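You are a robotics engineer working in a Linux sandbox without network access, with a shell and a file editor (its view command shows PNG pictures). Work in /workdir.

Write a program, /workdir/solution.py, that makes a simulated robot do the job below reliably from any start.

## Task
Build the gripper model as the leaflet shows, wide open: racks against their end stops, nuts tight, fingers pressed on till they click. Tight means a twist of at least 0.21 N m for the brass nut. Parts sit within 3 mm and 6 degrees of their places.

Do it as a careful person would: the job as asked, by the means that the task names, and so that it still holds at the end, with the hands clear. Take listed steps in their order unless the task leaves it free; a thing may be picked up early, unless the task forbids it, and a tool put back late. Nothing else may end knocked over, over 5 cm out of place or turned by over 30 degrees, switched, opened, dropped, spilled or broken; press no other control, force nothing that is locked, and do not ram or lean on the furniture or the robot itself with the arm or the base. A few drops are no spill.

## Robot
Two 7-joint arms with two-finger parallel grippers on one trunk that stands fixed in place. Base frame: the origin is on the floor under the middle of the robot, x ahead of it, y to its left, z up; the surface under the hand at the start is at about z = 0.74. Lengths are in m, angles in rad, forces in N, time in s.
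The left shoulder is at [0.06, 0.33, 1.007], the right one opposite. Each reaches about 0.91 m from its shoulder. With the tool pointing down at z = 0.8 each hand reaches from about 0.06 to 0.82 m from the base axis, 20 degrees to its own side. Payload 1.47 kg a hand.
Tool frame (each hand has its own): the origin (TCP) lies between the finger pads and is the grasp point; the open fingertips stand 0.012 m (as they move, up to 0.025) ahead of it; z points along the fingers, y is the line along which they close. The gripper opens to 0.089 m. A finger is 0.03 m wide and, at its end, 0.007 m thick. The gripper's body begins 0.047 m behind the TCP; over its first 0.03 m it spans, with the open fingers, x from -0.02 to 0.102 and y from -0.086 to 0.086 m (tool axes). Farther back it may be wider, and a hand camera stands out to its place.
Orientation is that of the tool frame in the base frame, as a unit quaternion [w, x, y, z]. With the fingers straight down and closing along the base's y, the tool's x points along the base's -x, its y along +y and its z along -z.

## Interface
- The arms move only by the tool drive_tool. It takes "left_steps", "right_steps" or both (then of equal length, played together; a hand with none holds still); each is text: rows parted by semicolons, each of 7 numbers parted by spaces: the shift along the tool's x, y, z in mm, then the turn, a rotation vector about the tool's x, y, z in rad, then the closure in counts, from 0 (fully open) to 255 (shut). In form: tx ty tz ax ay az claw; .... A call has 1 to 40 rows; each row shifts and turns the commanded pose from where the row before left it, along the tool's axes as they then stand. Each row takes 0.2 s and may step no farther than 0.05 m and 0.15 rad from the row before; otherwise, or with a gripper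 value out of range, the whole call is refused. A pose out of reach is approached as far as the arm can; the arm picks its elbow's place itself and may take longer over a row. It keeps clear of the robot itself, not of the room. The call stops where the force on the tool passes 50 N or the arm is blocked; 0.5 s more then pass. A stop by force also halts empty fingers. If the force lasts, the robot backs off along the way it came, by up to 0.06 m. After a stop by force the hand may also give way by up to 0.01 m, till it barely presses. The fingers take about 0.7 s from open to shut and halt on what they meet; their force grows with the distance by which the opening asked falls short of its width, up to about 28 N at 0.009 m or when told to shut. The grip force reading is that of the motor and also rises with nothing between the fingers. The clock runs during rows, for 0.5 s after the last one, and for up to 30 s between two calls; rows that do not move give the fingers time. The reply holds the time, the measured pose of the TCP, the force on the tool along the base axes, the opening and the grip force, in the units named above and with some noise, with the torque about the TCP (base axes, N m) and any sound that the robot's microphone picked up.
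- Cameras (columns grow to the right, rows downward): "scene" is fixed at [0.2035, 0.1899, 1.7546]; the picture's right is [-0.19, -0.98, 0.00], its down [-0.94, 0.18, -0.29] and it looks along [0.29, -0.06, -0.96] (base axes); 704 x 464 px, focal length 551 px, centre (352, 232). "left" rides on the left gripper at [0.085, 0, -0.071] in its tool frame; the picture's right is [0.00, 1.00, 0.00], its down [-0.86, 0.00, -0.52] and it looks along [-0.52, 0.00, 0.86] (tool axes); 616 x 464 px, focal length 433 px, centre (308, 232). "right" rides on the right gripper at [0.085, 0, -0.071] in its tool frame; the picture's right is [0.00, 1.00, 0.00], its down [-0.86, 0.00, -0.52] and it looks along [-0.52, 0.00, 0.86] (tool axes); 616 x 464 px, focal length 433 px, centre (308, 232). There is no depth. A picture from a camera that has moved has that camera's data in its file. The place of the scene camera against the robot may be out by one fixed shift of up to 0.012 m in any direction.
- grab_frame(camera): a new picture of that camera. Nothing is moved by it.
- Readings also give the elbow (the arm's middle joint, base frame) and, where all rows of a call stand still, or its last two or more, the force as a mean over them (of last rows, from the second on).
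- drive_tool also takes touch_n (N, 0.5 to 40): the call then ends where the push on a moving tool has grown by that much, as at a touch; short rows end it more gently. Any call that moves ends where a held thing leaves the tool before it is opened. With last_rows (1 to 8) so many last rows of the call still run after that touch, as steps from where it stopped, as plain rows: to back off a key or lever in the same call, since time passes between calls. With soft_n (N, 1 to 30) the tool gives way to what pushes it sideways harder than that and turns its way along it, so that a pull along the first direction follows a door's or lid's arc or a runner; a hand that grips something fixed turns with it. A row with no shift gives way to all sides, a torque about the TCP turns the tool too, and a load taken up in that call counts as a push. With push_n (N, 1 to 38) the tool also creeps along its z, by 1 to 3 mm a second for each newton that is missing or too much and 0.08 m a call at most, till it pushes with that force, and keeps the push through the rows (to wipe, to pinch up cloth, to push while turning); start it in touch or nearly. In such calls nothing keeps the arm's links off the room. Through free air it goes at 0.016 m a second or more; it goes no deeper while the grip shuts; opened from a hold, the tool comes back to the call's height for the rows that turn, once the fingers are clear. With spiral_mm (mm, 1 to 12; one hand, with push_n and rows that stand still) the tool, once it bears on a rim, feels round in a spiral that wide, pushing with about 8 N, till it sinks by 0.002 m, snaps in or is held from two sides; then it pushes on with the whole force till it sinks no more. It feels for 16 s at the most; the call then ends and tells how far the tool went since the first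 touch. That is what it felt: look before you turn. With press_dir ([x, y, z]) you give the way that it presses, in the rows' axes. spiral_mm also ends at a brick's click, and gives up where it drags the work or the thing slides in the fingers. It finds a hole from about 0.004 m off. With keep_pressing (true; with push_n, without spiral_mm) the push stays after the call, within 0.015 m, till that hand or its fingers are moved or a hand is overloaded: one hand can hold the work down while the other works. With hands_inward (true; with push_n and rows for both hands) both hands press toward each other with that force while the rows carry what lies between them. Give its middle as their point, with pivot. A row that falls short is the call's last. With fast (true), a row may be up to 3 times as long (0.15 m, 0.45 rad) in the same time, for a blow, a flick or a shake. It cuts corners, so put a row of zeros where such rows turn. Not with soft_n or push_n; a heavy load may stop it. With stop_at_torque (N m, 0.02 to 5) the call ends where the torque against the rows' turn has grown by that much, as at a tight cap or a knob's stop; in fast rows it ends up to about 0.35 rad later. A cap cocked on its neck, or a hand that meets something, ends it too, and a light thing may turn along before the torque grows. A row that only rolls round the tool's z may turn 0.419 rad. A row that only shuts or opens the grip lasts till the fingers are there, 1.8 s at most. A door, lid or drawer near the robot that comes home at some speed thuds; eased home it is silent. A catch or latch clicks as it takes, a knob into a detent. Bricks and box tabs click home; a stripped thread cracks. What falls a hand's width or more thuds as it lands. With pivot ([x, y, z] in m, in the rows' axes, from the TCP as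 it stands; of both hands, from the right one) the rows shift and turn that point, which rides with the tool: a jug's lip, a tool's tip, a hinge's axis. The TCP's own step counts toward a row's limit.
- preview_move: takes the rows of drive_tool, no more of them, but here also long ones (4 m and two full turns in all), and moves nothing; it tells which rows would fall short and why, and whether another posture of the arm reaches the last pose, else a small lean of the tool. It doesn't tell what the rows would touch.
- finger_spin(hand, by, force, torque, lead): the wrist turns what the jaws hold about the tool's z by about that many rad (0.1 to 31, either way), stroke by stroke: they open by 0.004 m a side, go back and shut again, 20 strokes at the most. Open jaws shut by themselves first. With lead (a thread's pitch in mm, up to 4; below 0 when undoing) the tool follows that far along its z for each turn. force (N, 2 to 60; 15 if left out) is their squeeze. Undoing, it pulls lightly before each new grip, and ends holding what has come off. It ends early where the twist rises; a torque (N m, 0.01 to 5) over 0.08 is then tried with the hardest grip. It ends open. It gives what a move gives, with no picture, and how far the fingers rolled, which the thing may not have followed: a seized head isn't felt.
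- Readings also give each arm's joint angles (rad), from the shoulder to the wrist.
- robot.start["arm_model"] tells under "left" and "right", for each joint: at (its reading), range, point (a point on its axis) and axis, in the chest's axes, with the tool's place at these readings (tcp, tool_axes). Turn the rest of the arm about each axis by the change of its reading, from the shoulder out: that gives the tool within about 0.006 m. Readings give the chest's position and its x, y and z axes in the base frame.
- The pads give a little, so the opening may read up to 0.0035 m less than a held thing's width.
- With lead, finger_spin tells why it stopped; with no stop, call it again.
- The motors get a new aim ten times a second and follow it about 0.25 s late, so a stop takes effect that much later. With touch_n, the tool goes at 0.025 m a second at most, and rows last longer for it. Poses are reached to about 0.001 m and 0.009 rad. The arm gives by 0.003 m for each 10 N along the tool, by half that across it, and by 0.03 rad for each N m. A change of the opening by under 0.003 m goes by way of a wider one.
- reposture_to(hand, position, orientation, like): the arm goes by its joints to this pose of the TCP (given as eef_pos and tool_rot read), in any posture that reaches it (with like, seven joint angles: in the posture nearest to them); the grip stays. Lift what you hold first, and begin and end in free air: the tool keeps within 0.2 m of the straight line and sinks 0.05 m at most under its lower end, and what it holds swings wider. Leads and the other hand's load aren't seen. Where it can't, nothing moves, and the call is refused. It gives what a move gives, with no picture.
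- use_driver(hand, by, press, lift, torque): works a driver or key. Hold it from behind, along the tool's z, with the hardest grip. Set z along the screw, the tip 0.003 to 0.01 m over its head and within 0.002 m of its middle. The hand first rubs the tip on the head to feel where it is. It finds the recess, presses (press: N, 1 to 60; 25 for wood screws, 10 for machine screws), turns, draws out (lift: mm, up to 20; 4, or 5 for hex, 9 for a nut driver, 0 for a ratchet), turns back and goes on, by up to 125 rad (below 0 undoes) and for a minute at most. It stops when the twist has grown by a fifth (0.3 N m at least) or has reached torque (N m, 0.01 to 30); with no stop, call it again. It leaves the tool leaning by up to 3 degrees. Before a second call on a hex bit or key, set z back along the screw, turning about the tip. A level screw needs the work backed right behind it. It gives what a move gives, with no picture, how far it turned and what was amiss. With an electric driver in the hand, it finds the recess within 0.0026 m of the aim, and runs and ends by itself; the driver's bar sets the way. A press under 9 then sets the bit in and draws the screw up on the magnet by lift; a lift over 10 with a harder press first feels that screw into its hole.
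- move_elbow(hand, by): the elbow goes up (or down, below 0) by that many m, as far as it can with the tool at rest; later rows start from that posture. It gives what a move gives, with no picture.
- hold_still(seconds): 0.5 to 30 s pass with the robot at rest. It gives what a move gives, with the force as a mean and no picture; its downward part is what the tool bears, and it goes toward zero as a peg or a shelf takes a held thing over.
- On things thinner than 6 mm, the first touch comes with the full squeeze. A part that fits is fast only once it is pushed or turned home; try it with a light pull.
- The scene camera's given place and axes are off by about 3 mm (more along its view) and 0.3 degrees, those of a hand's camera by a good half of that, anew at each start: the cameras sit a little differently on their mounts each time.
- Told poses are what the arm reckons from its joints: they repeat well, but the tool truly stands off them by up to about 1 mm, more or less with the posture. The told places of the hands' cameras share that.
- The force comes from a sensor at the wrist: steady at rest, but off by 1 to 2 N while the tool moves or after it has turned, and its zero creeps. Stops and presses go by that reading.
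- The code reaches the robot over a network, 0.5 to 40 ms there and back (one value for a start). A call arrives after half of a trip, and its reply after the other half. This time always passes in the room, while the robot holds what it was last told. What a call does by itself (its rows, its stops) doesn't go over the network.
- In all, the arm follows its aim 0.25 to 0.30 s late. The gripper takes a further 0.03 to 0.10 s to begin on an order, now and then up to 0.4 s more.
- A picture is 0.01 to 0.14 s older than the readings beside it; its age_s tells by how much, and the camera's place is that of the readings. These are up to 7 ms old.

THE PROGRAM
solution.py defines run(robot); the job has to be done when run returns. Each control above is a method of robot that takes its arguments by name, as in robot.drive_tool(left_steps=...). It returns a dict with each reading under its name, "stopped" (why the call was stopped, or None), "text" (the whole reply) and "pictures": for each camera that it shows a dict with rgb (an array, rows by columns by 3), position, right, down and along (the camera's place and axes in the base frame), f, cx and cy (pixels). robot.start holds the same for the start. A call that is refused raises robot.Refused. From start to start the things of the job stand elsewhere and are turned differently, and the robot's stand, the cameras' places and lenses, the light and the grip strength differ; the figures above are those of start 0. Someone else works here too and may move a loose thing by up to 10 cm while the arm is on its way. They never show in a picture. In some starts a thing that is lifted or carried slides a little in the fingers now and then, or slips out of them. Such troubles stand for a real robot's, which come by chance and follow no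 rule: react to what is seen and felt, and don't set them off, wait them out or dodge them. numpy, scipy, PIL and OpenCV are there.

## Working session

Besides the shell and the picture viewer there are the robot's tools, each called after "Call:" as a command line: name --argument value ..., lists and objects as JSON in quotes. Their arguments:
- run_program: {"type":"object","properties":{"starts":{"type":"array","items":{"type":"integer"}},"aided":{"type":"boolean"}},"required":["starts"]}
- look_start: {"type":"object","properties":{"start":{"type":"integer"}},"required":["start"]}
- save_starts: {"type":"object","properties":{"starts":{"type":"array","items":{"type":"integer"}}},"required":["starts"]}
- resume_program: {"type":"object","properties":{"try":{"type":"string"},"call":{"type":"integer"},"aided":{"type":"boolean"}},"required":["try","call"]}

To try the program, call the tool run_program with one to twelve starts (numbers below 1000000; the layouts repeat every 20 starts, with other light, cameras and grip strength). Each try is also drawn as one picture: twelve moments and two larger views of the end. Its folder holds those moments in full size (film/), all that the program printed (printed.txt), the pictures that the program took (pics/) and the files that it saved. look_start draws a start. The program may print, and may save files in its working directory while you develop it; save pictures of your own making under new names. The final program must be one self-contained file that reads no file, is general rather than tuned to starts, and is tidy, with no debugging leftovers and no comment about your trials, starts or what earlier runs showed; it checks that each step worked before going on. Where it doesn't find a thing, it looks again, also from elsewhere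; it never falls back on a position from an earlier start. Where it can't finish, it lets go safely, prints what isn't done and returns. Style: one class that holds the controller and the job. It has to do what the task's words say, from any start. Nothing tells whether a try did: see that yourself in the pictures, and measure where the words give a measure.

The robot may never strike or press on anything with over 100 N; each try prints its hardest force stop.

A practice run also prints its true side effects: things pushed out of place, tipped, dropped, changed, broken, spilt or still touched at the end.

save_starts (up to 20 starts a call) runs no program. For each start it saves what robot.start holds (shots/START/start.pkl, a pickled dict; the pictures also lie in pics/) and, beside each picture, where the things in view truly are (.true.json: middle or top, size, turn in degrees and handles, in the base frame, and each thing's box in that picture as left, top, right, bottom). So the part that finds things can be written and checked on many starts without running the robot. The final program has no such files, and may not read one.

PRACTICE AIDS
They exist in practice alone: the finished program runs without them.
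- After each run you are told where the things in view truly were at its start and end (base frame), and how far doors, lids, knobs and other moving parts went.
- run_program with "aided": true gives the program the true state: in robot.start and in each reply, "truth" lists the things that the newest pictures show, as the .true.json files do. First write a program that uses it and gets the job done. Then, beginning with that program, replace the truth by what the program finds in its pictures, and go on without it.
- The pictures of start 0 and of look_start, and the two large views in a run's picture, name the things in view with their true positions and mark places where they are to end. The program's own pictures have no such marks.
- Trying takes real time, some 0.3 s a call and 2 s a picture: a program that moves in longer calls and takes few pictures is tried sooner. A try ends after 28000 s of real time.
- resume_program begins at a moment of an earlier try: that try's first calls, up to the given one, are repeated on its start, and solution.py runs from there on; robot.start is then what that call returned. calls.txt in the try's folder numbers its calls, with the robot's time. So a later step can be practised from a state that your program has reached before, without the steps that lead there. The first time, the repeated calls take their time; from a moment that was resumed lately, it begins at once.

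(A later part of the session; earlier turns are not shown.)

```bash
cd /workdir; cat src/00_head.py src/05_init.py src/10_geom.py src/20_models.py
```

```text
"""Builds the rack-and-pinion gripper model from its kit.

Parts are found by fitting the edges of their models to the hand cameras'
pictures, stood upright where they lie otherwise, and fitted in the order of
the leaflet.  Lengths are in mm, angles in degrees unless they are rotation
vectors, and poses are 4 x 4 matrices in the base frame.
"""
from itertools import islice, product
from types import SimpleNamespace as Record

import cv2
import numpy as np
from scipy.spatial import ConvexHull
from scipy.spatial.transform import Rotation

HANDS = ("left", "right")
SIDE = {"left": 1, "right": -1}
OTHER = {"left": "right", "right": "left"}
DOWN = np.diag([-1.0, 1.0, -1.0])       # tool axes with the fingers straight down
FULL_OPEN = 88.9
CAMERA_AT = np.array([85.0, 0.0, -70.5])
CAMERA_LOOKS = np.array([-0.517, 0.0, 0.856])
PLUMB_VIEW = 31.0                       # pitch of the tool at which its camera looks straight down
SHOULDER = {hand: np.array([60.0, 330 * SIDE[hand], 1007]) for hand in HANDS}
EASY_STRETCH = 615.0                    # from shoulder to wrist; the arm is straight at 649
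REST_JOINTS = [-0.19, -0.72, -0.23, 2.36, -0.15, 1.49, -0.87]
TABLE_Z = 740.0
BOARD_Z = 752.0
UP = np.array([0.0, 0.0, 1.0])
STUD_Y = 43.6
RELEASE = 7.0                           # how much the fingers open to leave a part
SEATED = 3.2                            # a part that comes this near to its seat has caught on nothing
STOP_GAP = 1.3                          # a rack goes in this far from its end stop
SLIDING = ("rack", "finger", "pad")     # the parts that slide in the housing
PUSH = {"nut": 4, "pad": 18}            # N with which a part is put on, where it is not 8
AIMS = ((0, 0), (0, 0), (-1, 0), (1, 0), (0, 0.8), (0, -0.8))     # tool offsets for a part that catches
PITCH = 1.25                            # of the studs' thread
TIGHT = 0.3                             # N m

SURVEY_SHIFTS = ((0, 0), (-30, 60), (30, -60), (-45, -30))
CALIBRATION_VIEWS = ((180, 31, 280), (250, 10, 200), (95, 10, 200), (0, 0, 170), (-15, -20, 230))
SLOT_SHADE = 0.8                        # a pad's slot is darker than this share of the face round it
PLAN_X, PLAN_Y, CELL = (100, 900), (-700, 700), 2     # extent and grain of a plan of the table
SURE = 0.62                             # a part with this score in wide views needs no close look
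UNDECIDED = 0.3                         # value of a colour's map where a view tells nothing

COLOUR = {"housing": "dark", "label": "pale", "ring": "pale", "pinion": "brass", "bar": "pale", "rack": "pale",
          "cover": "blue", "nut": "brass", "finger": "orange", "pad": "dark"}

# Per part: how often it repeats round its upright axis, and whether it may be turned over.
SYMMETRY = {"ring": (12, True), "pinion": (12, False), "bar": (2, True), "rack": (1, False),
            "cover": (2, True), "nut": (12, False), "finger": (1, False), "pad": (2, False)}

# Pairs of faces to hold a part by: their middle, the turn of a frame whose y runs from one to
# the other, their distance, and their half sizes along that frame's x and z.
PINCHES = {
    "ring": [((0, 0, 4), (0, 0, yaw), 22, 1, 4) for yaw in range(0, 180, 30)],
    "pinion": [pinch for yaw in range(0, 180, 30) for pinch in (
        ((0, 0, 12), (0, 0, yaw), 16, 1, 4), ((0, 0, 4), (0, 0, yaw + 15), 40.4, 1, 3.6))],
    "bar": [((0, 0, 8), (0, 0, 0), 20, 55, 8), ((0, 0, 8), (90, 0, 0), 16, 55, 10)],
    "rack": [((0, 0, 21), (0, 0, 90), 18, 10, 5), ((0, 0, 21), (0, 0, 0), 20, 9, 5)],
    "cover": [((0, 0, 4), (0, 0, 0), 48, 54, 4)],
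    "nut": [((0, 0, 10), (0, 0, yaw + 15), 29, 3.8, 5) for yaw in range(0, 180, 30)],
    "finger": [((-3, 0, 8), (0, 0, 0), 22, 18, 8), ((15, 0, 22), (0, 0, 0), 22, 6, 11),
               ((0, 0, 8), (0, 0, 90), 42, 11, 8)],
    "pad": [((0, 0, 11), (0, 0, 90), 14, 11, 11), ((0, 0, 11), (0, 0, 0), 22, 7, 11),
            ((0, 0, 11), (90, 0, 0), 22, 7, 11)],
}
# Sideways places of the fingers on a short face and on a long one.
SHIFTS = {False: (0, -6, 6, -12, 12), True: (0, -18, 18, -36, 36, -50, 50)}


class GripperBuilder:
    """Controls the robot and does the job."""

    def __init__(self, robot):
        self.robot = robot
        self.tool = {}
        self.clicked = False
        self.take(robot.start)
        self.claw = dict.fromkeys(HANDS, 0)
        self.mount = {camera: np.zeros(6) for camera in HANDS}
        self.jaw_offsets = {hand: [] for hand in HANDS}
        self.board_tone = {}
        self.models = self.make_models()
        for kind in SYMMETRY:
            self.describe_part(kind)
        self.board = self.housing = self.leaflet = None     # their poses
        self.front_edge = -160  # of the table, from the board's middle
        self.clutter = []       # unknown things to keep clear of
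        self.loose = []         # parts where they were last seen
        self.decoys = []        # things that a close look showed not to be the part they seemed
        self.searches = 0
        self.to_do, self.built, self.unchecked = self.steps(), [], []
        self.held = None        # the part in a hand

    # ------------------------------------------------------------------ geometry

    @staticmethod
    def pose(at=(0, 0, 0), axes=None):
        pose = np.eye(4)
        pose[:3, 3] = at
        if axes is not None:
            pose[:3, :3] = axes
        return pose

    @staticmethod
    def rot(x=0.0, y=0.0, z=0.0):
        return Rotation.from_rotvec(np.radians([x, y, z])).as_matrix()

    @staticmethod
    def rotvec(axes):
        return Rotation.from_matrix(axes[:3, :3]).as_rotvec()

    @staticmethod
    def apply(pose, points):
        return np.asarray(points) @ pose[:3, :3].T + pose[:3, 3]

    @staticmethod
    def unit(vector):
        return vector / (np.linalg.norm(vector, axis=-1, keepdims=True) + 1e-12)

    @staticmethod
    def angle(a, b):
        return np.degrees(np.arctan2(np.linalg.norm(np.cross(a, b)), np.dot(a, b)))

    def offset(self, a, b):
        """The distance and the angle between two poses."""
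        between = np.linalg.inv(a) @ b
        return np.linalg.norm(between[:3, 3]), np.degrees(np.linalg.norm(self.rotvec(between)))

    def turned(self, x=0.0, y=0.0, z=0.0):
        return self.pose(axes=self.rot(x, y, z))

    def raised(self, pose, height):
        return self.pose((0, 0, height)) @ pose

    def nudged(self, pose, step):
        """The pose shifted by step[:3] and turned about its own origin by step[3:]."""
        return self.pose(pose[:3, 3] + step[:3], Rotation.from_rotvec(step[3:]).as_matrix() @ pose[:3, :3])

    def swing(self, a, b):
        """The shortest rotation that takes direction a to direction b."""
        axis = np.cross(a, b) + 1e-9 * np.cross(a, (0.6, 0.8, 0))
        return self.rot(*(axis / np.linalg.norm(axis) * self.angle(a, b)))

    @staticmethod
    def box(x0, x1, y0, y1, z0, z1):
        return np.array(list(product((x0, x1), (y0, y1), (z0, z1))), float)

    @staticmethod
    def loft(x, *levels):
        """Rectangular sections (z, half length, half width) centred on (x, 0)."""
        return np.array([(x + a * dx, b * dy, z) for z, dx, dy in levels for a in (-1, 1) for b in (-1, 1)], float)

    @staticmethod
    def lathe(x, y, sides, *levels):
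        """Round sections (z, radius) centred on (x, y)."""
        turn = np.arange(sides) * 2 * np.pi / sides
        return np.array([(x + r * np.cos(a), y + r * np.sin(a), z) for z, r in levels for a in turn])

    @staticmethod
    def faces(corners):
        """The face planes (normal, offset) of a convex solid; inside is negative."""
        planes = ConvexHull(corners).equations
        return planes[np.unique(planes.round(3) + 0.0, axis=0, return_index=True)[1]]

    @staticmethod
    def placed(solids, pose):
        back = np.linalg.inv(pose)
        return [planes @ back for planes in solids]

    @staticmethod
    def distance(points, planes):
        """How far points lie outside a convex solid, at the least."""
        return (points @ planes[:, :3].T + planes[:, 3]).max(-1)

    @staticmethod
    def hidden(points, eye, solids, grown=-0.15):
        """Which points are hidden from the eye by one of the solids."""
        result = np.zeros(len(points), bool)
        for planes in solids:
            near = (points @ planes[:, :3].T + planes[:, 3] - grown).astype(np.float32)
            far = (eye @ planes[:, :3].T + planes[:, 3] - grown).astype(np.float32)
            cross = near / (near - far + 1e-9)
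            enter = np.where(near > 0, np.where(far > 0, 2, cross), 0).max(1)
            leave = np.where((near <= 0) & (far > 0), cross, 1).min(1)
            result |= enter < leave
        return result

    # -------------------------------------------------------------------- models

    def model(self, solids, holes=(), slots=(), gap=2.0):
        """Samples the edges of a union of convex solids.

        Holes are (x, y, z, radius, facing) and slots (x, half length, half width, z, facing).
        """
        planes = [self.faces(solid) for solid in solids]
        rows = []

        def line(a, b, first, second):
            length = np.linalg.norm(b - a)
            count = max(1, round(length / gap))
            return [[*a + (b - a) * (k + 0.5) / count, *(b - a) / length, *first, *second, length / count]
                    for k in range(count)]

        for solid in solids:
            hull = ConvexHull(solid)
            for i, neighbours in enumerate(hull.neighbors):
                for j in neighbours[neighbours > i]:
                    first, second = hull.equations[[i, j], :3]
                    if first @ second < 0.9995:
                        rows += line(*solid[np.intersect1d(hull.simplices[i], hull.simplices[j])], first, second)
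        edges = np.array(rows)
        buried = []
        for a, b in ((1, -0.5), (-0.5, 1), (1, 1)):
            beside = edges[:, :3] + 0.2 * (a * edges[:, 6:9] + b * edges[:, 9:12])
            buried.append(np.any([self.distance(beside, solid) < 0 for solid in planes], axis=0))
        rows = list(edges[~(buried[0] | buried[1]) | (buried[2] & (buried[0] != buried[1]))])
        outer = len(rows)
        rims = [(self.lathe(x, y, max(12, round(6.3 * r / gap)), (z, r)), up) for x, y, z, r, up in holes]
        rims += [(self.loft(x, (z, dx, dy))[[0, 1, 3, 2]], up) for x, dx, dy, z, up in slots]
        for rim, up in rims:
            for a, b in zip(rim, np.roll(rim, 1, 0)):
                rows += line(a, b, (0, 0, up), (0, 0, up))
        edges = np.array(rows)
        rounded = (edges[:, 6:9] * edges[:, 9:12]).sum(1) > 0.87
        rounded[outer:] = False
        corners = np.vstack(solids)
        corners = corners[ConvexHull(corners).vertices]
        low, high = corners.min(0), corners.max(0)
        volumes = [ConvexHull(solid).volume for solid in solids]
        return Record(solids=solids, planes=planes, corners=corners, low=low, high=high,
                      middle=(low + high) / 2, size=(high - low).max(),
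                      weight_at=np.average([solid.mean(0) for solid in solids], axis=0, weights=volumes),
                      points=edges[:, :3], tangents=edges[:, 3:6], sides=(edges[:, 6:9], edges[:, 9:12]),
                      lengths=edges[:, 12], rounded=rounded)

    def make_models(self):
        """The kit's parts, each upright with its origin on its underside; the housing's is on its deck."""
        box, loft, lathe = self.box, self.loft, self.lathe

        def pin(x, y, radius, height):
            return lathe(x, y, 16, (0, radius), (height - 1.3, radius), (height, radius - 1))

        def bores(height, *spots):
            return [(x, 0, z, radius, up) for x, radius in spots for z, up in ((0, -1), (height, 1))]

        half = [box(63, 69.1, -32.9, 32.9, 0, 9.8), box(23.3, 56.2, -14.3, -11.7, 0, 4.8),
                pin(0, STUD_Y, 4, 32.2), pin(40, STUD_Y, 3, 11.3), pin(-40, STUD_Y, 3, 11.3)]
        housing = [box(-85, 85, -66, 66, -46, -36), box(-70, 70, -53.6, 53.6, -26.5, 0), pin(0, 0, 4, 22.5)]
        housing += half + [solid * (-1, -1, 1) for solid in half]
        cog = np.array([(r, side * w, z) for side in (-1, 1) for r, w, z in (
            (13.6, 2.1, 0), (17.5, 2.3, 0), (20.85, 0.85, 0), (13.6, 2.1, 5.6), (17.5, 2.3, 5.6),
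            (20.85, 0.85, 5.6), (13.6, 0.3, 8), (20.4, 0.3, 8))])
        pinion = [lathe(0, 0, 24, (0, 14.4), (8, 14.4)), lathe(0, 0, 24, (8, 8.1), (16.1, 8.1))]
        pinion += [cog @ self.rot(z=30 * k).T for k in range(12)]
        tooth = np.array([(side * w, y, z) for side in (-1, 1) for w, y in ((3.45, -22), (1.25, -15))
                          for z in (2, 15.8)])
        rack = [box(-8.9, 8.9, -10, 10, 0, 25.6), box(-8.9, 8.9, -22, -10, 0, 15.8), box(-8.9, 88.5, -32.7, -22, 0, 15.8),
                loft(0, (25.6, 4.6, 6), (34, 4.6, 6), (35.6, 3.2, 4.7))]
        rack += [tooth + (19.9 + 9.425 * k, 0, 0) for k in range(8)]
        finger = [box(-21, 21, -11, 11, 0, 16), box(9, 21, -11, 11, 16, 34),
                  loft(15, (34, 3, 7), (48.6, 3, 7), (50.1, 1.9, 5.8))]
        nut = [lathe(0, 0, 12, (5, 15.1), (15.1, 15.1)), lathe(0, 0, 24, (0, 8.6), (5, 8.6))]
        pad = [box(-6.9, 6.9, -10.9, 10.9, 0, 16.8), box(-6, 6, -10, 10, 16, 18), box(-6.9, 6.9, -10.9, 10.9, 17.4, 21.9)]
        return {
            "housing": self.model(housing, [(x, 0, -35.3, 4.2, 1) for x in (-77, 77)], gap=3),
            "board": self.model([box(-150, 150, -320, 320, -12, 0)], gap=4),
            "label": self.model([box(-144, -132, -60, 60, 0, 0.3)], gap=8),
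            "leaflet": self.model([np.array([(x, y, z) for x, z in ((0, 0), (140, 268), (200, 0))
                                             for y in (-210, 210)], float)], gap=8),
            "ring": self.model([lathe(0, 0, 24, (0, 11.1), (8, 11.1))], bores(8, (0, 4.4))),
            "pinion": self.model(pinion, bores(16.1, (0, 4.3))),
            "bar": self.model([box(-55.1, 55.1, -10, 10, 0, 16.1)], bores(16.1, (0, 4.7), (-40, 3.6), (40, 3.6))),
            "rack": self.model(rack),
            "cover": self.model([box(-54, 54, -24, 24, 0, 8)], bores(8, (0, 8.8), (-STUD_Y, 4.7), (STUD_Y, 4.7))),
            "nut": self.model(nut, bores(15.1, (0, 4.4))),
            "finger": self.model(finger, slots=[(-11, 4.75, 6.25, 0, -1)]),
            "pad": self.model(pad, slots=[(0, 3, 7.1, 0, -1)]),
        }

    def describe_part(self, kind):
        """Adds a part's symmetries, the ways that it can lie and the ways to hold it to its model."""
        model = self.models[kind]
        folds, reversible = SYMMETRY[kind]
        flips = (np.eye(4), self.raised(self.turned(x=180), model.high[2]))[:1 + reversible]
        model.symmetries = [flip @ self.turned(z=360 * k / folds) for flip in flips for k in range(folds)]
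        model.rests = []
        for plane in self.faces(model.corners):
            axes = self.swing(-plane[:3], UP)
            corners = (model.corners - model.weight_at) @ axes.T
            base = corners[corners[:, 2] < corners[:, 2].min() + 0.3, :2]
            if ConvexHull(base).equations[:, 2].max() < -1:
                model.rests.append(axes)
        step = 8 if model.size > 60 else 15
        model.attitudes = self.distinct(model, [[self.rot(z=yaw) @ axes for yaw in range(0, 360, step)]
                                                for axes in model.rests], 0.7 * step)
        grips = [self.pinch_grips(model, *pinch) for pinch in PINCHES[kind]]
        model.grips = [grip for some in grips for grip in some]

    @staticmethod
    def distinct(model, groups, least):
        """Those attitudes of a part, in their groups, that differ by at least an angle from all before them."""
        symmetries = np.array(model.symmetries)[:, :3, :3]
        kept, copies = [[] for _ in groups], np.zeros((0, 9))
        for group, attitudes in zip(kept, groups):
            for axes in attitudes:
                if (copies @ axes.ravel() < 1 + 2 * np.cos(np.radians(least))).all():
                    group.append(axes)
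                    copies = np.vstack([copies, (axes @ symmetries).reshape(-1, 9)])
        return [group for group in kept if group]

    def assembly(self):
        """The housing with the parts built onto it, as one model in the housing's frame."""
        members = [(self.models["housing"], np.eye(4))] + [(self.models[step.kind], step.seat) for step in self.built]
        solids = [self.apply(at, solid) for model, at in members for solid in model.solids]
        corners = np.vstack([self.apply(at, model.corners) for model, at in members])

        def turned(vectors):
            return np.vstack([vectors(model) @ at[:3, :3].T for model, at in members])

        return Record(solids=solids, corners=corners, low=corners.min(0), high=corners.max(0),
                      planes=[planes for model, at in members for planes in self.placed(model.planes, at)],
                      points=np.vstack([self.apply(at, model.points) for model, at in members]),
                      tangents=turned(lambda model: model.tangents),
                      sides=(turned(lambda model: model.sides[0]), turned(lambda model: model.sides[1])),
                      lengths=np.hstack([model.lengths for model, _ in members]),
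                      rounded=np.hstack([model.rounded for model, _ in members]))

    def pinch_grips(self, model, centre, turn, width, half_length, half_height):
        """The firm grips on a pair of opposite faces, each with the tool's pose in the part's frame."""
        frame = self.pose(centre, self.rot(*turn))
        face = np.array(list(product(np.linspace(-1, 1, 15) * half_length, [0], np.linspace(-1, 1, 9) * half_height)))
        face = self.apply(frame, face)
        tip, grips = self.fingertip(width), []
        for lean, flip in product(range(0, 360, 15), (0, 180)):
            leaned = frame @ self.turned(y=lean) @ self.turned(z=flip)
            for shift, depth in product(SHIFTS[half_length > 25], (-5.2, -3.5, -1, 1, 2.5, 5, 8)):
                pose = leaned @ self.pose((shift, 0, depth - tip))
                local = (face - pose[:3, 3]) @ pose[:3, :3]
                covered = (np.abs(local[:, 0]) < 14) & (local[:, 2] < tip - 0.5) & (local[:, 2] > tip - 35)
                x, y, z = ((model.points - pose[:3, 3]) @ pose[:3, :3]).T
                in_the_way = (np.abs(x) < 15) & (np.abs(np.abs(y) - width / 2 - 7) < 6) & (z < tip + 0.9)
                if covered.sum() < 4 or in_the_way.any():
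                    continue
                spread = np.linalg.norm(face[covered].std(0))
                overlap = tip - local[covered, 2].min()
                lever = np.linalg.norm(face[covered].mean(0) - model.weight_at)
                if spread > 1.5:
                    grips.append(Record(pose=pose, width=width, centred=shift == 0,
                                        cost=12 / spread + 8 / overlap + lever / 15 + abs(shift) / 12))
        return grips

    @staticmethod
    def fingertip(opening):
        """How far the fingertips stand ahead of the TCP."""
        return np.sqrt(55 ** 2 - (opening / 2 - 9) ** 2) - 30

    def hand_solids(self, opening):
        """The two fingers (three solids each), the gripper's body, its camera and the wrist, in the tool's frame."""
        tip, inner = self.fingertip(opening), opening / 2
        shapes = (((0, 12, 7), (3, 15, 7), (40, 15, 7)), ((13, 11, 15), (42, 11, 15)),
                  ((40, 15, 15), (54, 15, 34), (75, 15, 45)))
        fingers = [np.array([(a * half, side * (inner + y), tip - back) for back, half, thick in levels
                             for a in (-1, 1) for y in (0, thick)]) for side in (-1, 1) for levels in shapes]
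        return fingers + [self.loft(0, (-47, 24, 52), (-75, 38, 54), (-85, 52, 54), (-215, 52, 52)),
                          self.box(30, 102, -16, 16, -100, -60), self.lathe(0, 0, 8, (-215, 120), (-310, 120))]

    def hand_model(self, opening):
        opening = int(min(opening, FULL_OPEN))
        if opening not in self.models:
            self.models[opening] = self.model(self.hand_solids(opening), gap=5)
        return self.models[opening]
```

```bash
cd /workdir; cat src/30_motion.py src/40_vision.py
```

```text
    # -------------------------------------------------------------------- motion

    def take(self, reply):
        """Keeps the readings of a reply and returns why its call stopped, if it did."""
        self.reading = reply
        self.clicked |= "snap" in reply.get("text", "")
        for hand in HANDS:
            w, x, y, z = reply[hand + "_tool_rot"]
            axes = Rotation.from_quat([x, y, z, w]).as_matrix()
            self.tool[hand] = self.pose(np.array(reply[hand + "_eef_pos"]) * 1000, axes)
        return reply.get("stopped")

    def width(self, hand):
        return self.reading[hand + "_width"] * 1000

    def force(self, hand):
        return np.array(self.reading[hand + "_wrist_force"])

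    def pointing(self, heading, pitch=0.0):
        """Tool axes; at heading 0 the camera is on the robot's side of the fingers."""
        return self.rot(z=heading) @ self.rot(y=pitch) @ DOWN

    def view_pose(self, point, heading, pitch, distance):
        """The tool pose at which the camera looks at a point from a distance."""
        axes = self.pointing(heading, pitch)
        return self.pose(point - axes @ (CAMERA_AT + distance * CAMERA_LOOKS), axes)

    def twist(self, hand, pose):
        """Splits a tool pose into a lean and a heading, and tells the wrist's winding there."""
        lean = self.swing(-UP, pose[:3, 2])
        flat = lean.T @ pose[:3, :3] @ DOWN
        heading = np.degrees(np.arctan2(flat[1, 0], flat[0, 0]))
        bearing = np.degrees(np.arctan2(*(pose[:3, 3] - SHOULDER[hand])[1::-1]))
        return self.rotvec(lean), heading, (SIDE[hand] * (heading - bearing) + 30) % 360 - 30

    def stretch(self, hand, pose):
        """How far the wrist is from the shoulder at a tool pose."""
        x, y, z = self.apply(np.linalg.inv(pose), SHOULDER[hand])
        return np.hypot(np.hypot(x, y) - 76, z + 247)

    def strain(self, hand, pose):
        """How awkward a pose is for the arm: a wrist near its limits, fingers that point back, or a long reach."""
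        lean, _, winding = self.twist(hand, pose)
        outward = self.unit((pose[:3, 3] - SHOULDER[hand])[:2])
        return ((abs(winding - 140) / 140) ** 4 + 2 * max(0, -pose[:2, 2] @ outward) + np.linalg.norm(lean)
                + max(0, self.stretch(hand, pose) - EASY_STRETCH) / 15)

    def leg(self, hand, start, end, winding, pace):
        """Poses along a straight line, turning the way that the wrist can follow."""
        lean0, heading0, wound0 = self.twist(hand, start)
        lean1, heading1, wound1 = self.twist(hand, end)
        wound0 += 360 * round((winding - wound0) / 360)
        for other in (wound1 - 360, wound1 + 360):
            if -45 < other < 345 and abs(other - wound0) < abs(wound1 - wound0):
                wound1 = other
        turn = heading1 - heading0
        turn += 360 * round((SIDE[hand] * (wound1 - wound0) - turn) / 360)
        shift = end[:3, 3] - start[:3, 3]
        sweep = np.hypot(np.radians(turn), np.linalg.norm(lean1 - lean0))
        count = int(np.ceil(max(np.linalg.norm(shift) / pace, sweep / (max(pace, 40) / 320), 1)))
        poses = []
        for part in np.arange(1, count + 1) / count:
            lean = Rotation.from_rotvec(lean0 + part * (lean1 - lean0)).as_matrix()
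            poses.append(self.pose(start[:3, 3] + part * shift, lean @ self.pointing(heading0 + part * turn)))
        return poses, wound1

    def path(self, hand, stations, pace=40.0):
        """The poses from the tool's through the stations, at most pace apart."""
        poses = [self.tool[hand]]
        winding = 180 + np.degrees(self.reading[hand + "_joint angles"][6])
        for station in stations:
            more, winding = self.leg(hand, poses[-1], station, winding, pace)
            poses += more
        return poses

    def rows(self, hand, poses):
        steps = [np.linalg.inv(before) @ after for before, after in zip(poses, poses[1:])]
        rows = [[f"{value:.5f}" for value in (*step[:3, 3], *self.rotvec(step))] for step in steps]
        return {hand + "_steps": "; ".join(" ".join(row + [str(self.claw[hand])]) for row in rows)}

    def reaches(self, hand, stations):
        """Whether the arm can follow a path through the stations."""
        try:
            reply = self.robot.preview_move(**self.rows(hand, self.path(hand, stations, 220)))
        except self.robot.Refused:
            return False
        return "fall short" not in reply["text"]

    def drive(self, hand, poses, **options):
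        """Drives from the first pose through the others and returns why it stopped, if it did."""
        for first in range(0, len(poses) - 1, 40):
            stop = self.take(self.robot.drive_tool(**self.rows(hand, poses[first:first + 41]), **options))
            if stop:
                return stop
        return None

    def stay(self, hand, rows=1, **options):
        return self.drive(hand, [self.tool[hand]] * (rows + 1), **options)

    def feel(self, hand, goal, force, pace=3.0):
        """Moves slowly toward a pose and tells whether a touch ended the move."""
        return bool(self.drive(hand, self.path(hand, [goal], pace), touch_n=force))

    def follow(self, hand, stations, pace=40.0):
        """Moves through free air and tells whether the tool came to rest at the last station."""
        goal = stations[-1]
        for way in (stations, [goal], [goal]):
            stop = self.drive(hand, self.path(hand, way, pace) + [goal])
            if stop:
                raise RuntimeError(f"the {hand} hand was {stop}")
            miss = max(self.offset(goal, self.tool[hand]))
            if miss > 6: self.say("SHORT", round(miss), self.desc(goal), self.desc(self.tool[hand]), self.reading[hand + "_joint angles"], round(self.stretch(hand, self.tool[hand])), self.reading["text"][:300])  # dbg
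            if not 3 < miss < 10:
                break
        return miss <= 3

    def move(self, hand, *stations, pace=40.0):
        if not self.follow(hand, stations, pace):
            raise RuntimeError(f"the {hand} hand fell short of its goal")

    def set_opening(self, hand, opening):
        self.claw[hand] = int(np.clip(round(255 * (1 - opening / FULL_OPEN)), 0, 255))
        self.stay(hand)

    # -------------------------------------------------------------------- vision

    def look(self, camera):
        return self.make_view(self.robot.grab_frame(camera=camera)["pictures"][camera], camera)

    def make_view(self, picture, camera):
        """Prepares a picture for edge fitting."""
        red, green, blue = cv2.split(cv2.GaussianBlur(picture["rgb"].astype(np.float32), (0, 0), 0.8))
        grey = (red + green + blue) / 3
        channels = cv2.merge([grey, 0.8 * (red - blue), 0.8 * green - 0.4 * (red + blue)])
        gain = 1 / np.sqrt(cv2.GaussianBlur(grey, (0, 0), 4) + 8)[..., None]
        dx, dy = (cv2.Sobel(channels, cv2.CV_32F, *order) * gain for order in ((1, 0), (0, 1)))
        tensor = cv2.merge([(dx * dx).sum(2), (dx * dy).sum(2), (dy * dy).sum(2)])
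        axes = Rotation.from_matrix(np.array([picture["right"], picture["down"], picture["along"]]).T).as_matrix()
        view = Record(rgb=picture["rgb"], grey=grey, tensor=tensor, camera=camera, focal=picture["f"],
                      centre=np.array([picture["cx"], picture["cy"]]) - 0.5,
                      told=self.pose(np.array(picture["position"]) * 1000, axes),
                      faint=1 + 2.5 * np.sqrt(np.median(tensor[::3, ::3, 0] + tensor[::3, ::3, 2])),
                      tool=self.tool[camera])
        self.remount(view)
        fingers = self.hand_solids(self.width(camera))[:6]
        view.fingers = self.placed([self.faces(solid) for solid in fingers], view.tool)
        if self.held and self.held.hand == camera:
            fingers += [self.apply(np.linalg.inv(self.held.pose), solid) for solid in self.models[self.held.part.kind].solids]
        view.of_fingers = self.silhouette(view, fingers, view.tool, 4)
        return view

    def remount(self, view):
        view.pose = view.told @ self.nudged(np.eye(4), self.mount[view.camera])

    @staticmethod
    def project(view, points):
        local = (points - view.pose[:3, 3]) @ view.pose[:3, :3]
        return local[..., :2] / np.maximum(local[..., 2:], 1) * view.focal + view.centre

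    def visible(self, model, pose, view, cover=()):
        """The indices of the model's edge samples that the view shows."""
        eye = (view.pose[:3, 3] - pose[:3, 3]) @ pose[:3, :3]
        first, second = (((eye - model.points) * side).sum(1) > 0 for side in model.sides)
        index = np.nonzero(np.where(model.rounded, first != second, first | second))[0]
        if len(model.planes) > 1:
            index = index[~self.hidden(model.points[index], eye, model.planes)]
        points = self.apply(pose, model.points[index])
        pixels = self.project(view, points)
        inside = ((pixels > 4) & (pixels < np.array(view.rgb.shape[1::-1]) - 5)).all(1)
        return index[inside & ~self.hidden(points, view.pose[:3, 3], [*view.fingers, *cover], 0.8)]

    def match_edges(self, model, pose, view, index, reach):
        """Looks across each edge sample, up to reach pixels away, for the picture's edge."""
        points = self.apply(pose, model.points[index])
        pixels = self.project(view, points)
        along = self.project(view, points + 0.1 * model.tangents[index] @ pose[:3, :3].T) - pixels
        lengths = 10 * np.linalg.norm(along, axis=1) * model.lengths[index]
        across = self.unit(along[:, ::-1] * (-1, 1))
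        step = max(0.5, reach / 8)
        offsets = np.arange(-8, 9) * step
        grid = (pixels[:, None] + across[:, None] * offsets[:, None]).astype(np.float32)
        xx, xy, yy = cv2.split(cv2.remap(view.tensor, grid[..., 0], grid[..., 1], cv2.INTER_LINEAR))
        nx, ny = across[:, :1], across[:, 1:]
        edge = np.sqrt(np.maximum(3 * (xx * nx * nx + 2 * xy * nx * ny + yy * ny * ny) - 2 * (xx + yy), 0))
        before, here, after = edge[:, :-2], edge[:, 1:-1], edge[:, 2:]
        strength = here ** 2 / (here ** 2 + view.faint ** 2) * ((here >= before) & (here > after))
        merit = strength * np.exp(-0.5 * (offsets[1:-1] / (0.6 * reach)) ** 2) * np.sqrt(here)
        best = np.arange(len(index)), merit.argmax(1)
        bend = before[best] - 2 * here[best] + after[best] - 1e-6
        misses = offsets[1:-1][best[1]] + step * np.clip(0.5 * (before[best] - after[best]) / bend, -0.5, 0.5)
        local = (points - view.pose[:3, 3]) @ view.pose[:3, :3]
        slope = np.c_[across, -(across * local[:, :2]).sum(1) / local[:, 2]] * (view.focal / local[:, 2:])
        pull = slope @ view.pose[:3, :3].T
        found = strength[best] * lengths
        return Record(misses=misses, length=lengths.sum(), hit=(found * np.exp(-0.5 * (misses / 0.8) ** 2)).sum(),
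                      weights=found / ((0.35 * reach) ** 2 + misses ** 2) / 4,
                      by_part=np.c_[pull, np.cross(points - pose[:3, 3], pull)],
                      by_camera=-np.c_[slope, np.cross(local, slope)])

    def fit(self, model, pose, views, slack=(10, 10, 10, 15, 15, 15), frame=np.eye(3), cover=(),
            reaches=(10, 8, 6, 4, 3, 2, 2)):
        """Fits a model's pose to the views and returns it with the share of its edges that were found.

        The slack says how far the guess may be out, along and about the axes of the frame.
        """
        guess = pose
        axes = np.kron(np.eye(2), frame[:3, :3])
        prior = axes @ np.diag(1 / np.r_[slack[:3], np.radians(slack[3:])] ** 2) @ axes.T
        for count, reach in enumerate(reaches):
            if count % 3 == 0:
                shown = [(view, self.visible(model, pose, view, cover)) for view in views]
            normal = prior.copy()
            right = -prior @ np.r_[pose[:3, 3] - guess[:3, 3], self.rotvec(pose[:3, :3] @ guess[:3, :3].T)]
            matches = [self.match_edges(model, pose, view, index, reach) for view, index in shown if len(index)]
            for match in matches:
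                normal += match.by_part.T @ (match.by_part * match.weights[:, None])
                right += match.by_part.T @ (match.weights * match.misses)
            pose = self.nudged(pose, np.linalg.solve(normal, right))
        return pose, sum(match.hit for match in matches) / (20 + sum(match.length for match in matches))

    def calibrate(self, hand, views):
        """Fits the housing's place on the board together with the mount of the camera that sees it."""
        model, pose = self.models["housing"], self.housing
        prior = 1 / np.array([100, 100, 1e-3, 1, 1, 1, 2, 2, 2, 0.004, 0.004, 0.004]) ** 2
        for reach in (18, 14, 10, 8, 6, 4, 3, 2, 2, 2):
            normal, right = np.diag(prior), -prior * np.r_[np.zeros(6), self.mount[hand]]
            for view in views:
                match = self.match_edges(model, pose, view, self.visible(model, pose, view), reach)
                slopes = np.hstack([match.by_part, match.by_camera])
                normal += slopes.T @ (slopes * match.weights[:, None])
                right += slopes.T @ (match.weights * match.misses)
            step = np.linalg.solve(normal, right)
            pose = self.nudged(pose, step[:6])
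            pose[2, 3] += BOARD_Z - self.apply(pose, self.loft(0, (-46, 70, 55)))[:, 2].max()
            self.mount[hand] += step[6:]
            for view in views:
                self.remount(view)
        self.housing = pose
        self.say("calibrated", hand, self.desc(pose), self.mount[hand] * (1, 1, 1, 57, 57, 57), [round(float(self.fit(model, pose, [v], (.001,) * 6, reaches=(2,))[1]), 2) for v in views])  # dbg
```

```bash
cd /workdir; cat src/50_find.py
```

```text
    # --------------------------------------------------------------- recognition

    @staticmethod
    def rise(values, low, high):
        return np.clip((values - low) / (high - low), 0, 1)

    @staticmethod
    def tones(rgb):
        """Lightness, warmth and greenness of each pixel, as logarithms."""
        red, green, blue = cv2.split(np.log(cv2.GaussianBlur(rgb.astype(np.float32), (0, 0), 0.9) + 6))
        return cv2.merge([(red + green + blue) / 3, red - blue, green - (red + blue) / 2])

    def sample(self, view, image, points):
        """An image's values at the points; not a number outside it."""
        pixels = self.project(view, points).astype(np.float32)
        return cv2.remap(image, pixels, None, cv2.INTER_NEAREST, borderValue=(np.nan,) * 3)

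    def ray(self, view, pixels):
        local = np.concatenate([(pixels - view.centre) / view.focal, np.ones_like(pixels[..., :1])], -1)
        return self.unit(local @ view.pose[:3, :3].T)

    def on_level(self, view, pixels, z):
        """Where the rays through pixels meet a level plane."""
        rays, eye = self.ray(view, np.asarray(pixels, float)), view.pose[:3, 3]
        return eye + rays * (z - eye[2]) / np.minimum(rays[..., 2:], -0.05)

    def silhouette(self, view, solids, pose, margin=0, corner=0, shape=None):
        """The mask of placed solids, in the picture or in a window of it."""
        mask = np.zeros(view.rgb.shape[:2] if shape is None else shape, np.uint8)
        pixels = np.round((self.project(view, self.apply(pose, np.vstack(solids))) - corner) * 8)
        pixels = np.clip(pixels, -1e5, 1e5).astype(np.int32)
        for points in np.split(pixels, np.cumsum([len(solid) for solid in solids])[:-1]):
            outline = cv2.convexHull(points)
            cv2.fillConvexPoly(mask, outline, 1, shift=3)
            if margin:
                cv2.polylines(mask, [outline], True, 1, 2 * margin, shift=3)
        return mask

    def colour(self, view):
        """Adds maps of the kit's colours to a view, judged against the board as this camera sees it."""
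        tones = self.tones(view.rgb)
        if view.camera not in self.board_tone:
            grid = self.apply(self.board, [list(product(range(-140, 141, 10), range(-310, 311, 10), [0]))])
            seen = self.sample(view, tones, grid)[0]
            seen = seen[np.abs(seen[:, 0] - np.nanpercentile(seen[:, 0], 65)) < 0.25]
            self.board_tone[view.camera] = np.median(seen, 0)
        light, warm, green = cv2.split(tones - self.board_tone[view.camera])
        ground = (np.abs(light) < 0.4) & (np.abs(green) < 0.04) & (np.abs(np.abs(warm - 0.3) - 0.3) < 0.1)
        light = light - (np.median(light[ground]) if ground.any() else 0)
        rise = self.rise
        neutral = rise(warm, 0.47, 0.37) * rise(warm, -0.15, -0.05)
        strong = rise(warm, 0.76, 0.95)
        yellow = rise(green / np.maximum(warm, 0.5), 0.15, 0.22)
        beside = self.on_table(view) & ~self.silhouette(view, self.models["board"].solids, self.board, 2).astype(bool)
        tinted = np.maximum(rise(green, -0.025, -0.05), beside * rise(green, 0.08, 0.05))
        view.maps = {
            "pale": neutral * np.maximum(rise(light, 0.13, 0.25), tinted * rise(light, -0.4, -0.2)),
            "dark": rise(3 * np.clip(warm, 0, 0.14) - light, 0.55, 0.9) * neutral * rise(green, 0.12, 0.06),
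            "blue": rise(warm, -0.18, -0.33),
            "orange": strong * (1 - 0.8 * yellow),
            "brass": strong * (0.2 + 0.8 * yellow)}
        view.maps["any"] = np.max([*view.maps.values(), strong, rise(green, 0.08, 0.14)], 0)
        self.blank(view, view.of_fingers, view.maps)
        return view

    @staticmethod
    def blank(view, mask, colours):
        for colour in colours:
            view.maps[colour][mask > 0] = UNDECIDED

    def on_table(self, view):
        """Which pixels of a view show the table, near the board and not behind the leaflet."""
        high, wide = view.rgb.shape[:2]
        points = self.on_level(view, np.dstack(np.meshgrid(np.arange(0.5, wide, 2), np.arange(0.5, high, 2))), TABLE_Z)
        x, y, _ = np.moveaxis(self.apply(np.linalg.inv(self.board), points), -1, 0)
        free = (x > self.front_edge) & (x < 300) & (np.abs(y) < 500)
        if self.leaflet is not None:
            x, y, _ = np.moveaxis(self.apply(np.linalg.inv(self.leaflet), points), -1, 0)
            free &= (x < -2) | (np.abs(y) > 215 + 0.3 * x)
        return cv2.resize(free.astype(np.uint8), (wide, high)) > 0

    def confine(self, view):
        """Colours a view and leaves undecided what lies off the open table."""
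        self.blank(self.colour(view), ~self.on_table(view), view.maps)
        return view

    def explain(self, views, kind, pose):
        """Takes a known thing out of the views' maps."""
        for view in views:
            self.blank(view, self.silhouette(view, self.models[kind].solids, pose, 3), (COLOUR[kind], "any"))

    @staticmethod
    def plan_points(z):
        x, y = np.meshgrid(np.arange(*PLAN_X, CELL), np.arange(*PLAN_Y, CELL), indexing="ij")
        return np.dstack([x, y, np.full_like(x, z)]).astype(float)

    def from_above(self, views, images, z):
        """Merges images of the views into one plan of a level, undecided where none shows it."""
        points = self.plan_points(z)
        layers = np.array([self.sample(view, np.where(view.of_fingers, np.nan, image).astype(np.float32), points)
                           for view, image in zip(views, images)])
        return ((np.nansum(layers, 0) + 0.01 * UNDECIDED) / (np.isfinite(layers).sum(0) + 0.01)).astype(np.float32)

    def find_slab(self, plan, z, inner, outer, yaws):
        """The pose at which a rectangle stands out most from a rim round it in a plan, and by how much."""
        reach = int(np.hypot(*np.abs(outer).reshape(2, 2).max(1)) / CELL)
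        padded = cv2.copyMakeBorder(plan, *[reach] * 4, cv2.BORDER_CONSTANT, value=UNDECIDED)
        cells = np.dstack(np.mgrid[-reach:reach + 1, -reach:reach + 1]) * CELL
        found = []
        for yaw in yaws:
            x, y = np.moveaxis(cells @ self.rot(z=yaw)[:2, :2], -1, 0)
            inside, around = ((x0 < x) & (x < x1) & (y0 < y) & (y < y1) for x0, x1, y0, y1 in (inner, outer))
            rim = around & ~inside
            kernel = (inside / inside.sum() - rim / rim.sum()).astype(np.float32)
            _, best, _, (column, row) = cv2.minMaxLoc(cv2.matchTemplate(padded, kernel, cv2.TM_CCORR))
            found.append((best, self.pose((PLAN_X[0] + CELL * row, PLAN_Y[0] + CELL * column, z), self.rot(z=yaw))))
        return max(found, key=lambda one: one[0])

    def wood(self, views, z):
        """A plan of where the warm wood of the table shows."""
        images = []
        for view in views:
            warm = self.tones(view.rgb)[..., 1]
            middle = np.percentile(warm, (15, 90)).mean()
            images.append(self.rise(warm, middle - 0.1, middle + 0.1))
        return self.from_above(views, images, z)

    def find_board(self, views):
        contrast, pose = self.find_slab(1 - self.wood(views, BOARD_Z), BOARD_Z, (-150, 150, -320, 320),
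                                        (-170, 170, -340, 340), range(-15, 16, 3))
        pose, score = self.fit(self.models["board"], pose, views, (8, 8, 0.001, 0.001, 0.001, 3))
        self.say("board", self.desc(pose), round(contrast, 2), round(score, 2))  # dbg
        return pose if contrast > 0.5 else None

    def find_surroundings(self, views):
        """Finds the table's front edge and the foot of the leaflet."""
        x, y, _ = np.moveaxis(self.apply(np.linalg.inv(self.board), self.plan_points(TABLE_Z)), -1, 0)
        wood = self.wood(views, TABLE_Z)
        self.front_edge = next((edge for edge in range(-160, -300, -CELL)
                                if wood[(np.abs(x - edge + 4) < 2) & (np.abs(y) < 320)].mean() < 0.4), -300)
        pale = self.from_above(views, [view.maps["pale"] for view in views], TABLE_Z) * (x > 100)
        contrast, pose = self.find_slab(pale, TABLE_Z, (0, 12, -210, 210), (-10, 12, -240, 240), range(-30, 31, 2))
        self.leaflet = pose if contrast > 0.3 else None
        self.say("edge", self.front_edge, "leaflet", self.desc(pose), round(contrast, 2))  # dbg

    def find_housing(self, views):
        level = BOARD_Z + 46
        dark = self.from_above(views, [view.maps["any" if self.built else "dark"] for view in views], level - 20)
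        contrast, pose = self.find_slab(dark, level, (-80, 80, -62, 62), (-105, 105, -87, 87), range(0, 180, 6))
        pose, score = self.fit(self.assembly(), pose, views, (8, 8, 0.001, 0.001, 0.001, 6), reaches=(12, 10, 8, 6, 4, 3, 2))
        self.say("housing", self.desc(pose), round(contrast, 2), round(score, 2))  # dbg
        return pose if contrast > 0.25 else None

    def find_clutter(self, views):
        """Blocks for the unknown things beside the board."""
        points = self.plan_points(TABLE_Z + 7)
        beside = (np.abs(self.apply(np.linalg.inv(self.board), points)[..., :2]) > (154, 324)).any(-1)
        mask = (self.from_above(views, [view.maps["any"] for view in views], TABLE_Z + 7) > 0.6) & beside
        mask = cv2.morphologyEx(mask.astype(np.uint8), cv2.MORPH_OPEN, np.ones((4, 4), np.uint8))
        count, labels = cv2.connectedComponents(mask)
        clutter = []
        for label in range(1, count):
            cells = points[labels == label]
            outline = cells[ConvexHull(cells[:, :2]).vertices]
            height = np.clip(0.4 * CELL * np.sqrt(len(cells)), 14, 50)
            clutter.append(self.model([np.vstack([outline - 7 * UP, outline + (height - 7) * UP])], gap=5))
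        return clutter

    def match_outline(self, kind, pose, view, reach):
        """Slides a silhouette over its colour's map; returns the best contrast and the pixel of its middle there."""
        model, values = self.models[kind], view.maps[COLOUR[kind]]
        pixels = self.project(view, self.apply(pose, np.vstack([model.middle, model.corners])))
        low, high = pixels.min(0).astype(int) - 6, pixels.max(0).astype(int) + 7
        if (high - low).max() > 600:
            return 0.0, pixels[0]
        shift = np.float32([[1, 0, reach - low[0]], [0, 1, reach - low[1]]])
        window = cv2.warpAffine(values, shift, high - low + 2 * reach, flags=cv2.INTER_NEAREST, borderValue=UNDECIDED)
        inside = self.silhouette(view, model.solids, pose, corner=low, shape=(high - low)[::-1])
        rim = cv2.dilate(inside, np.ones((9, 9), np.uint8)) - inside
        kernel = (inside / inside.sum() - rim / rim.sum()).astype(np.float32)
        _, best, _, at = cv2.minMaxLoc(cv2.matchTemplate(window, kernel, cv2.TM_CCORR))
        return best, pixels[0] + at - reach

    def propose(self, kind, axes, spot, radius, views):
        """Where near a spot a part so turned suits its colour best in the views, and how well."""
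        model = self.models[kind]
        pose = self.lying(model, axes, spot, spot[2])
        middle = self.apply(pose, model.middle)
        normal, right, contrast = np.diag([1e-4, 1e-4, 0.01]), np.zeros(3), 0
        for view in views:
            eye = view.pose[:3, 3] - middle
            best, pixel = self.match_outline(kind, pose, view, int(radius * view.focal / np.linalg.norm(eye)))
            ray = self.ray(view, pixel)
            across = best ** 2 * (np.eye(3) - np.outer(ray, ray))
            normal, right, contrast = normal + across, right + across @ eye, contrast + best
        return contrast, self.pose(np.linalg.solve(normal, right)) @ pose

    def shade(self, view, pose, hollow, rim):
        """How light a view shows a part's points in a hollow against those on its rim."""
        hollow, rim = (np.nan_to_num(self.sample(view, view.grey, self.apply(pose, points[None]))).mean() + 2
                       for points in (hollow, rim))
        return hollow / rim

    def filled(self, kind, pose, view):
        """The share of a part's outline that shows its colour."""
        inside = (self.silhouette(view, self.models[kind].solids, pose) > 0) & (view.of_fingers == 0)
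        return view.maps[COLOUR[kind]][inside].sum() / (inside.sum() + 1)

    def colour_match(self, kind, pose, view):
        """How well a part at a pose stands out by its colour, and a ring by its dark bore too."""
        contrast = self.match_outline(kind, pose, view, 1)[0]
        if kind != "ring":
            return contrast
        z = 8 * ((view.pose[:3, 3] - pose[:3, 3]) @ pose[:3, 2] > 4)
        shade = self.shade(view, pose, self.lathe(0, 0, 12, (z, 1), (z, 3)), self.lathe(0, 0, 12, (z, 6), (z, 9)))
        return (contrast + max(0, 1 - shade)) / 2

    def judge(self, kind, pose, views, slack, cover, reaches=(8, 6, 4, 3, 2, 2)):
        """Fits a part from a guess; the score counts its edges and its colour alike."""
        pose, edges = self.fit(self.models[kind], pose, views, slack, cover=cover, reaches=reaches)
        contrasts = sorted(self.colour_match(kind, pose, view) for view in views)
        return Record(kind=kind, pose=pose, score=(edges + np.mean(contrasts[-2:])) / 2, views=views)

    def tippings(self, kind, spot):
        """The turns by which a part at a spot may be tipped over the board's edge."""
        model, local = self.models[kind], self.apply(np.linalg.inv(self.board), spot)[:2]
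        near = np.abs(np.abs(local) - (150, 320)) < np.max(model.high - model.low) / 2 + 6
        edges = [np.cross(UP, self.board[:3, axis]) * np.sign(local[axis]) for axis in np.nonzero(near)[0]]
        return [self.rot(*edge * angle) for edge in edges for angle in (20, 40, 58)]

    def recognise(self, kind, spot, radius, searched, views, cover, tries, guesses=()):
        """The best fit of a kind of part near a spot, from its outline in the searched views and from guesses."""
        model, best = self.models[kind], self.best_fit(kind, guesses, views, cover)
        for turns in ([np.eye(3)], self.tippings(kind, spot)):
            options = [max((self.propose(kind, turn @ axes, spot, radius, searched) for axes in rest),
                           key=lambda option: option[0]) for turn in turns for rest in model.attitudes]
            poses = [pose for _, pose in sorted(options, key=lambda option: -option[0])[:tries]]
            best = max(best, self.best_fit(kind, poses, views, cover), key=lambda part: part.score)
            if best.score > (0.6 if model.size > 60 else 0.9):
                break
        return self.settle(best, cover) if best.score else best

    def best_fit(self, kind, guesses, views, cover):
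        parts = [Record(score=0)]
        for pose in guesses:
            seeing = [view for view in views if len(self.visible(self.models[kind], pose, view)) > 12]
            if seeing:
                parts.append(self.judge(kind, pose, seeing, (8, 8, 6, 8, 8, 10), cover))
        return max(parts, key=lambda part: part.score)

    def settle(self, part, cover):
        """The part laid flat on its floor, unless that suits the views worse."""
        model, axes = self.models[part.kind], part.pose[:3, :3]
        axes = self.swing(max((axes @ rest[2] for rest in model.rests), key=lambda up: up[2]), UP) @ axes
        floor = self.floor_at(self.apply(part.pose, model.weight_at))
        flat = self.judge(part.kind, self.lying(model, axes, self.centre(part), floor), part.views,
                          (4, 4, 0.3, 0.05, 0.05, 5), cover, (6, 4, 3, 2, 2))
        outline = self.apply(part.pose, model.middle + 1.15 * (model.corners - model.middle))
        propped = len({self.floor_at(corner) for corner in outline}) > 1
        return flat if flat.score > part.score - (0.05 if propped else 0.2) else part

    def blobs(self, view, colour):
        """Yields the spot, the radius and the area of each unexplained patch of a colour."""
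        mask = cv2.morphologyEx((view.maps[colour] > 0.5).astype(np.uint8), cv2.MORPH_OPEN, np.ones((3, 3), np.uint8))
        for x, y, wide, high, pixels in cv2.connectedComponentsWithStats(mask)[2][1:]:
            spot = self.floor_under(view, np.array([x + wide / 2, y + high / 2]))
            scale = np.linalg.norm(view.pose[:3, 3] - spot) / view.focal
            yield spot, max(wide, high) * scale / 2, pixels * scale ** 2

    def bores(self, view):
        """The pixels of the unexplained dark spots that are of the size of a ring's bore."""
        size = 9 * view.focal / np.linalg.norm(self.on_level(view, view.centre, BOARD_Z) - view.pose[:3, 3])
        kernel = np.ones((int(1.3 * size) | 1,) * 2, np.uint8)
        sunk = cv2.morphologyEx(self.tones(view.rgb)[..., 0], cv2.MORPH_BLACKHAT, kernel) > 0.4
        _, _, stats, middles = cv2.connectedComponentsWithStats(np.uint8(sunk & (view.maps["any"] != UNDECIDED)))
        return middles[(stats[:, 4] > 0.15 * size ** 2) & (stats[:, 2:4].max(1) < 1.4 * size)]

    def floor_under(self, view, pixel):
        """The point on the housing, the board or the table over which a small thing seen at a pixel lies."""
        for level in (self.housing[2, 3], BOARD_Z):
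            floor = self.floor_at(self.on_level(view, pixel, level + 8))
            if floor >= level:
                break
        return self.on_level(view, pixel, floor + 8) - 8 * UP

    def cover(self, but=None):
        """The solids of the kit that may hide something."""
        kit = [(self.models[part.kind], part.pose) for part in self.loose if part is not but]
        return [planes for model, pose in kit + [(self.assembly(), self.housing)]
                for planes in self.placed(model.planes, pose)]

    def by_colour(self, kind, views, cover):
        """Things in wide views that have the colour and roughly the size of a kind of part, fitted as such."""
        _, width, length = np.sort(self.models[kind].high - self.models[kind].low)
        parts = []
        for view in views:
            for spot, radius, area in self.blobs(view, COLOUR[kind]):
                tried = [part.score for part in parts if self.apart(part, spot) < 10]
                if 0.22 < area / (width * length) < 6 and len(tried) < 2 and max(tried, default=0) < 0.65:
                    part = self.recognise(kind, spot, min(max(radius - width / 2, 0) + 10, 70), [view], views, cover, 2)
                    parts += [part] * bool(part.score)
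        return parts

    def by_bore(self, views, cover):
        """Rings fitted round dark spots, for a ring can mirror what is round it and show no colour of its own."""
        parts = []
        for view in views:
            for pixel in self.bores(view):
                spot = self.floor_under(view, pixel)
                guesses = [self.lying(self.models["ring"], axes, spot, spot[2])
                           for axes in [np.eye(3)] + self.tippings("ring", spot)]
                faces = [self.apply(pose, 8 * UP) for pose in guesses]
                guesses = [self.pose(self.on_level(view, pixel, face[2]) - face) @ pose for pose, face in zip(guesses, faces)]
                parts.append(self.best_fit("ring", guesses, views, cover))
        return [part for part in parts if part.score]

    def candidates(self, kinds, views):
        """What may be parts of these kinds in wide views, the likeliest first."""
        cover = self.cover()
        parts = [part for kind in dict.fromkeys(kinds) for part in self.by_colour(kind, views, cover)]
        if "ring" in kinds:
            parts += self.by_bore(views, cover)
        for step in [step for step in self.to_do[:1] if step.kind in kinds and step.failures]:
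            guesses = [self.housing @ self.raised(step.seat, height) for height in (0, 6, 12)]
            parts += [part for part in [self.best_fit(step.kind, guesses, views, cover)] if part.score]
        for part in parts:
            part.score += 0.12 * (part.kind == "pinion")
            if any(self.overlap(part, decoy) for decoy in self.decoys if decoy.kind == part.kind):
                part.score /= 2
        return sorted(parts, key=lambda part: -part.score)

    def centre(self, part):
        return self.apply(part.pose, self.models[part.kind].middle)

    def apart(self, part, point):
        return np.linalg.norm((self.centre(part) - point)[:2])

    def overlap(self, part, other):
        """Whether a good share of a part, seen from above, lies on another."""
        points, outline = (self.apply(one.pose, self.models[one.kind].points)[:, :2] for one in (part, other))
        return np.mean(np.linalg.norm(points[::4, None] - outline[::2], axis=2).min(1) < 6) > 0.4
```

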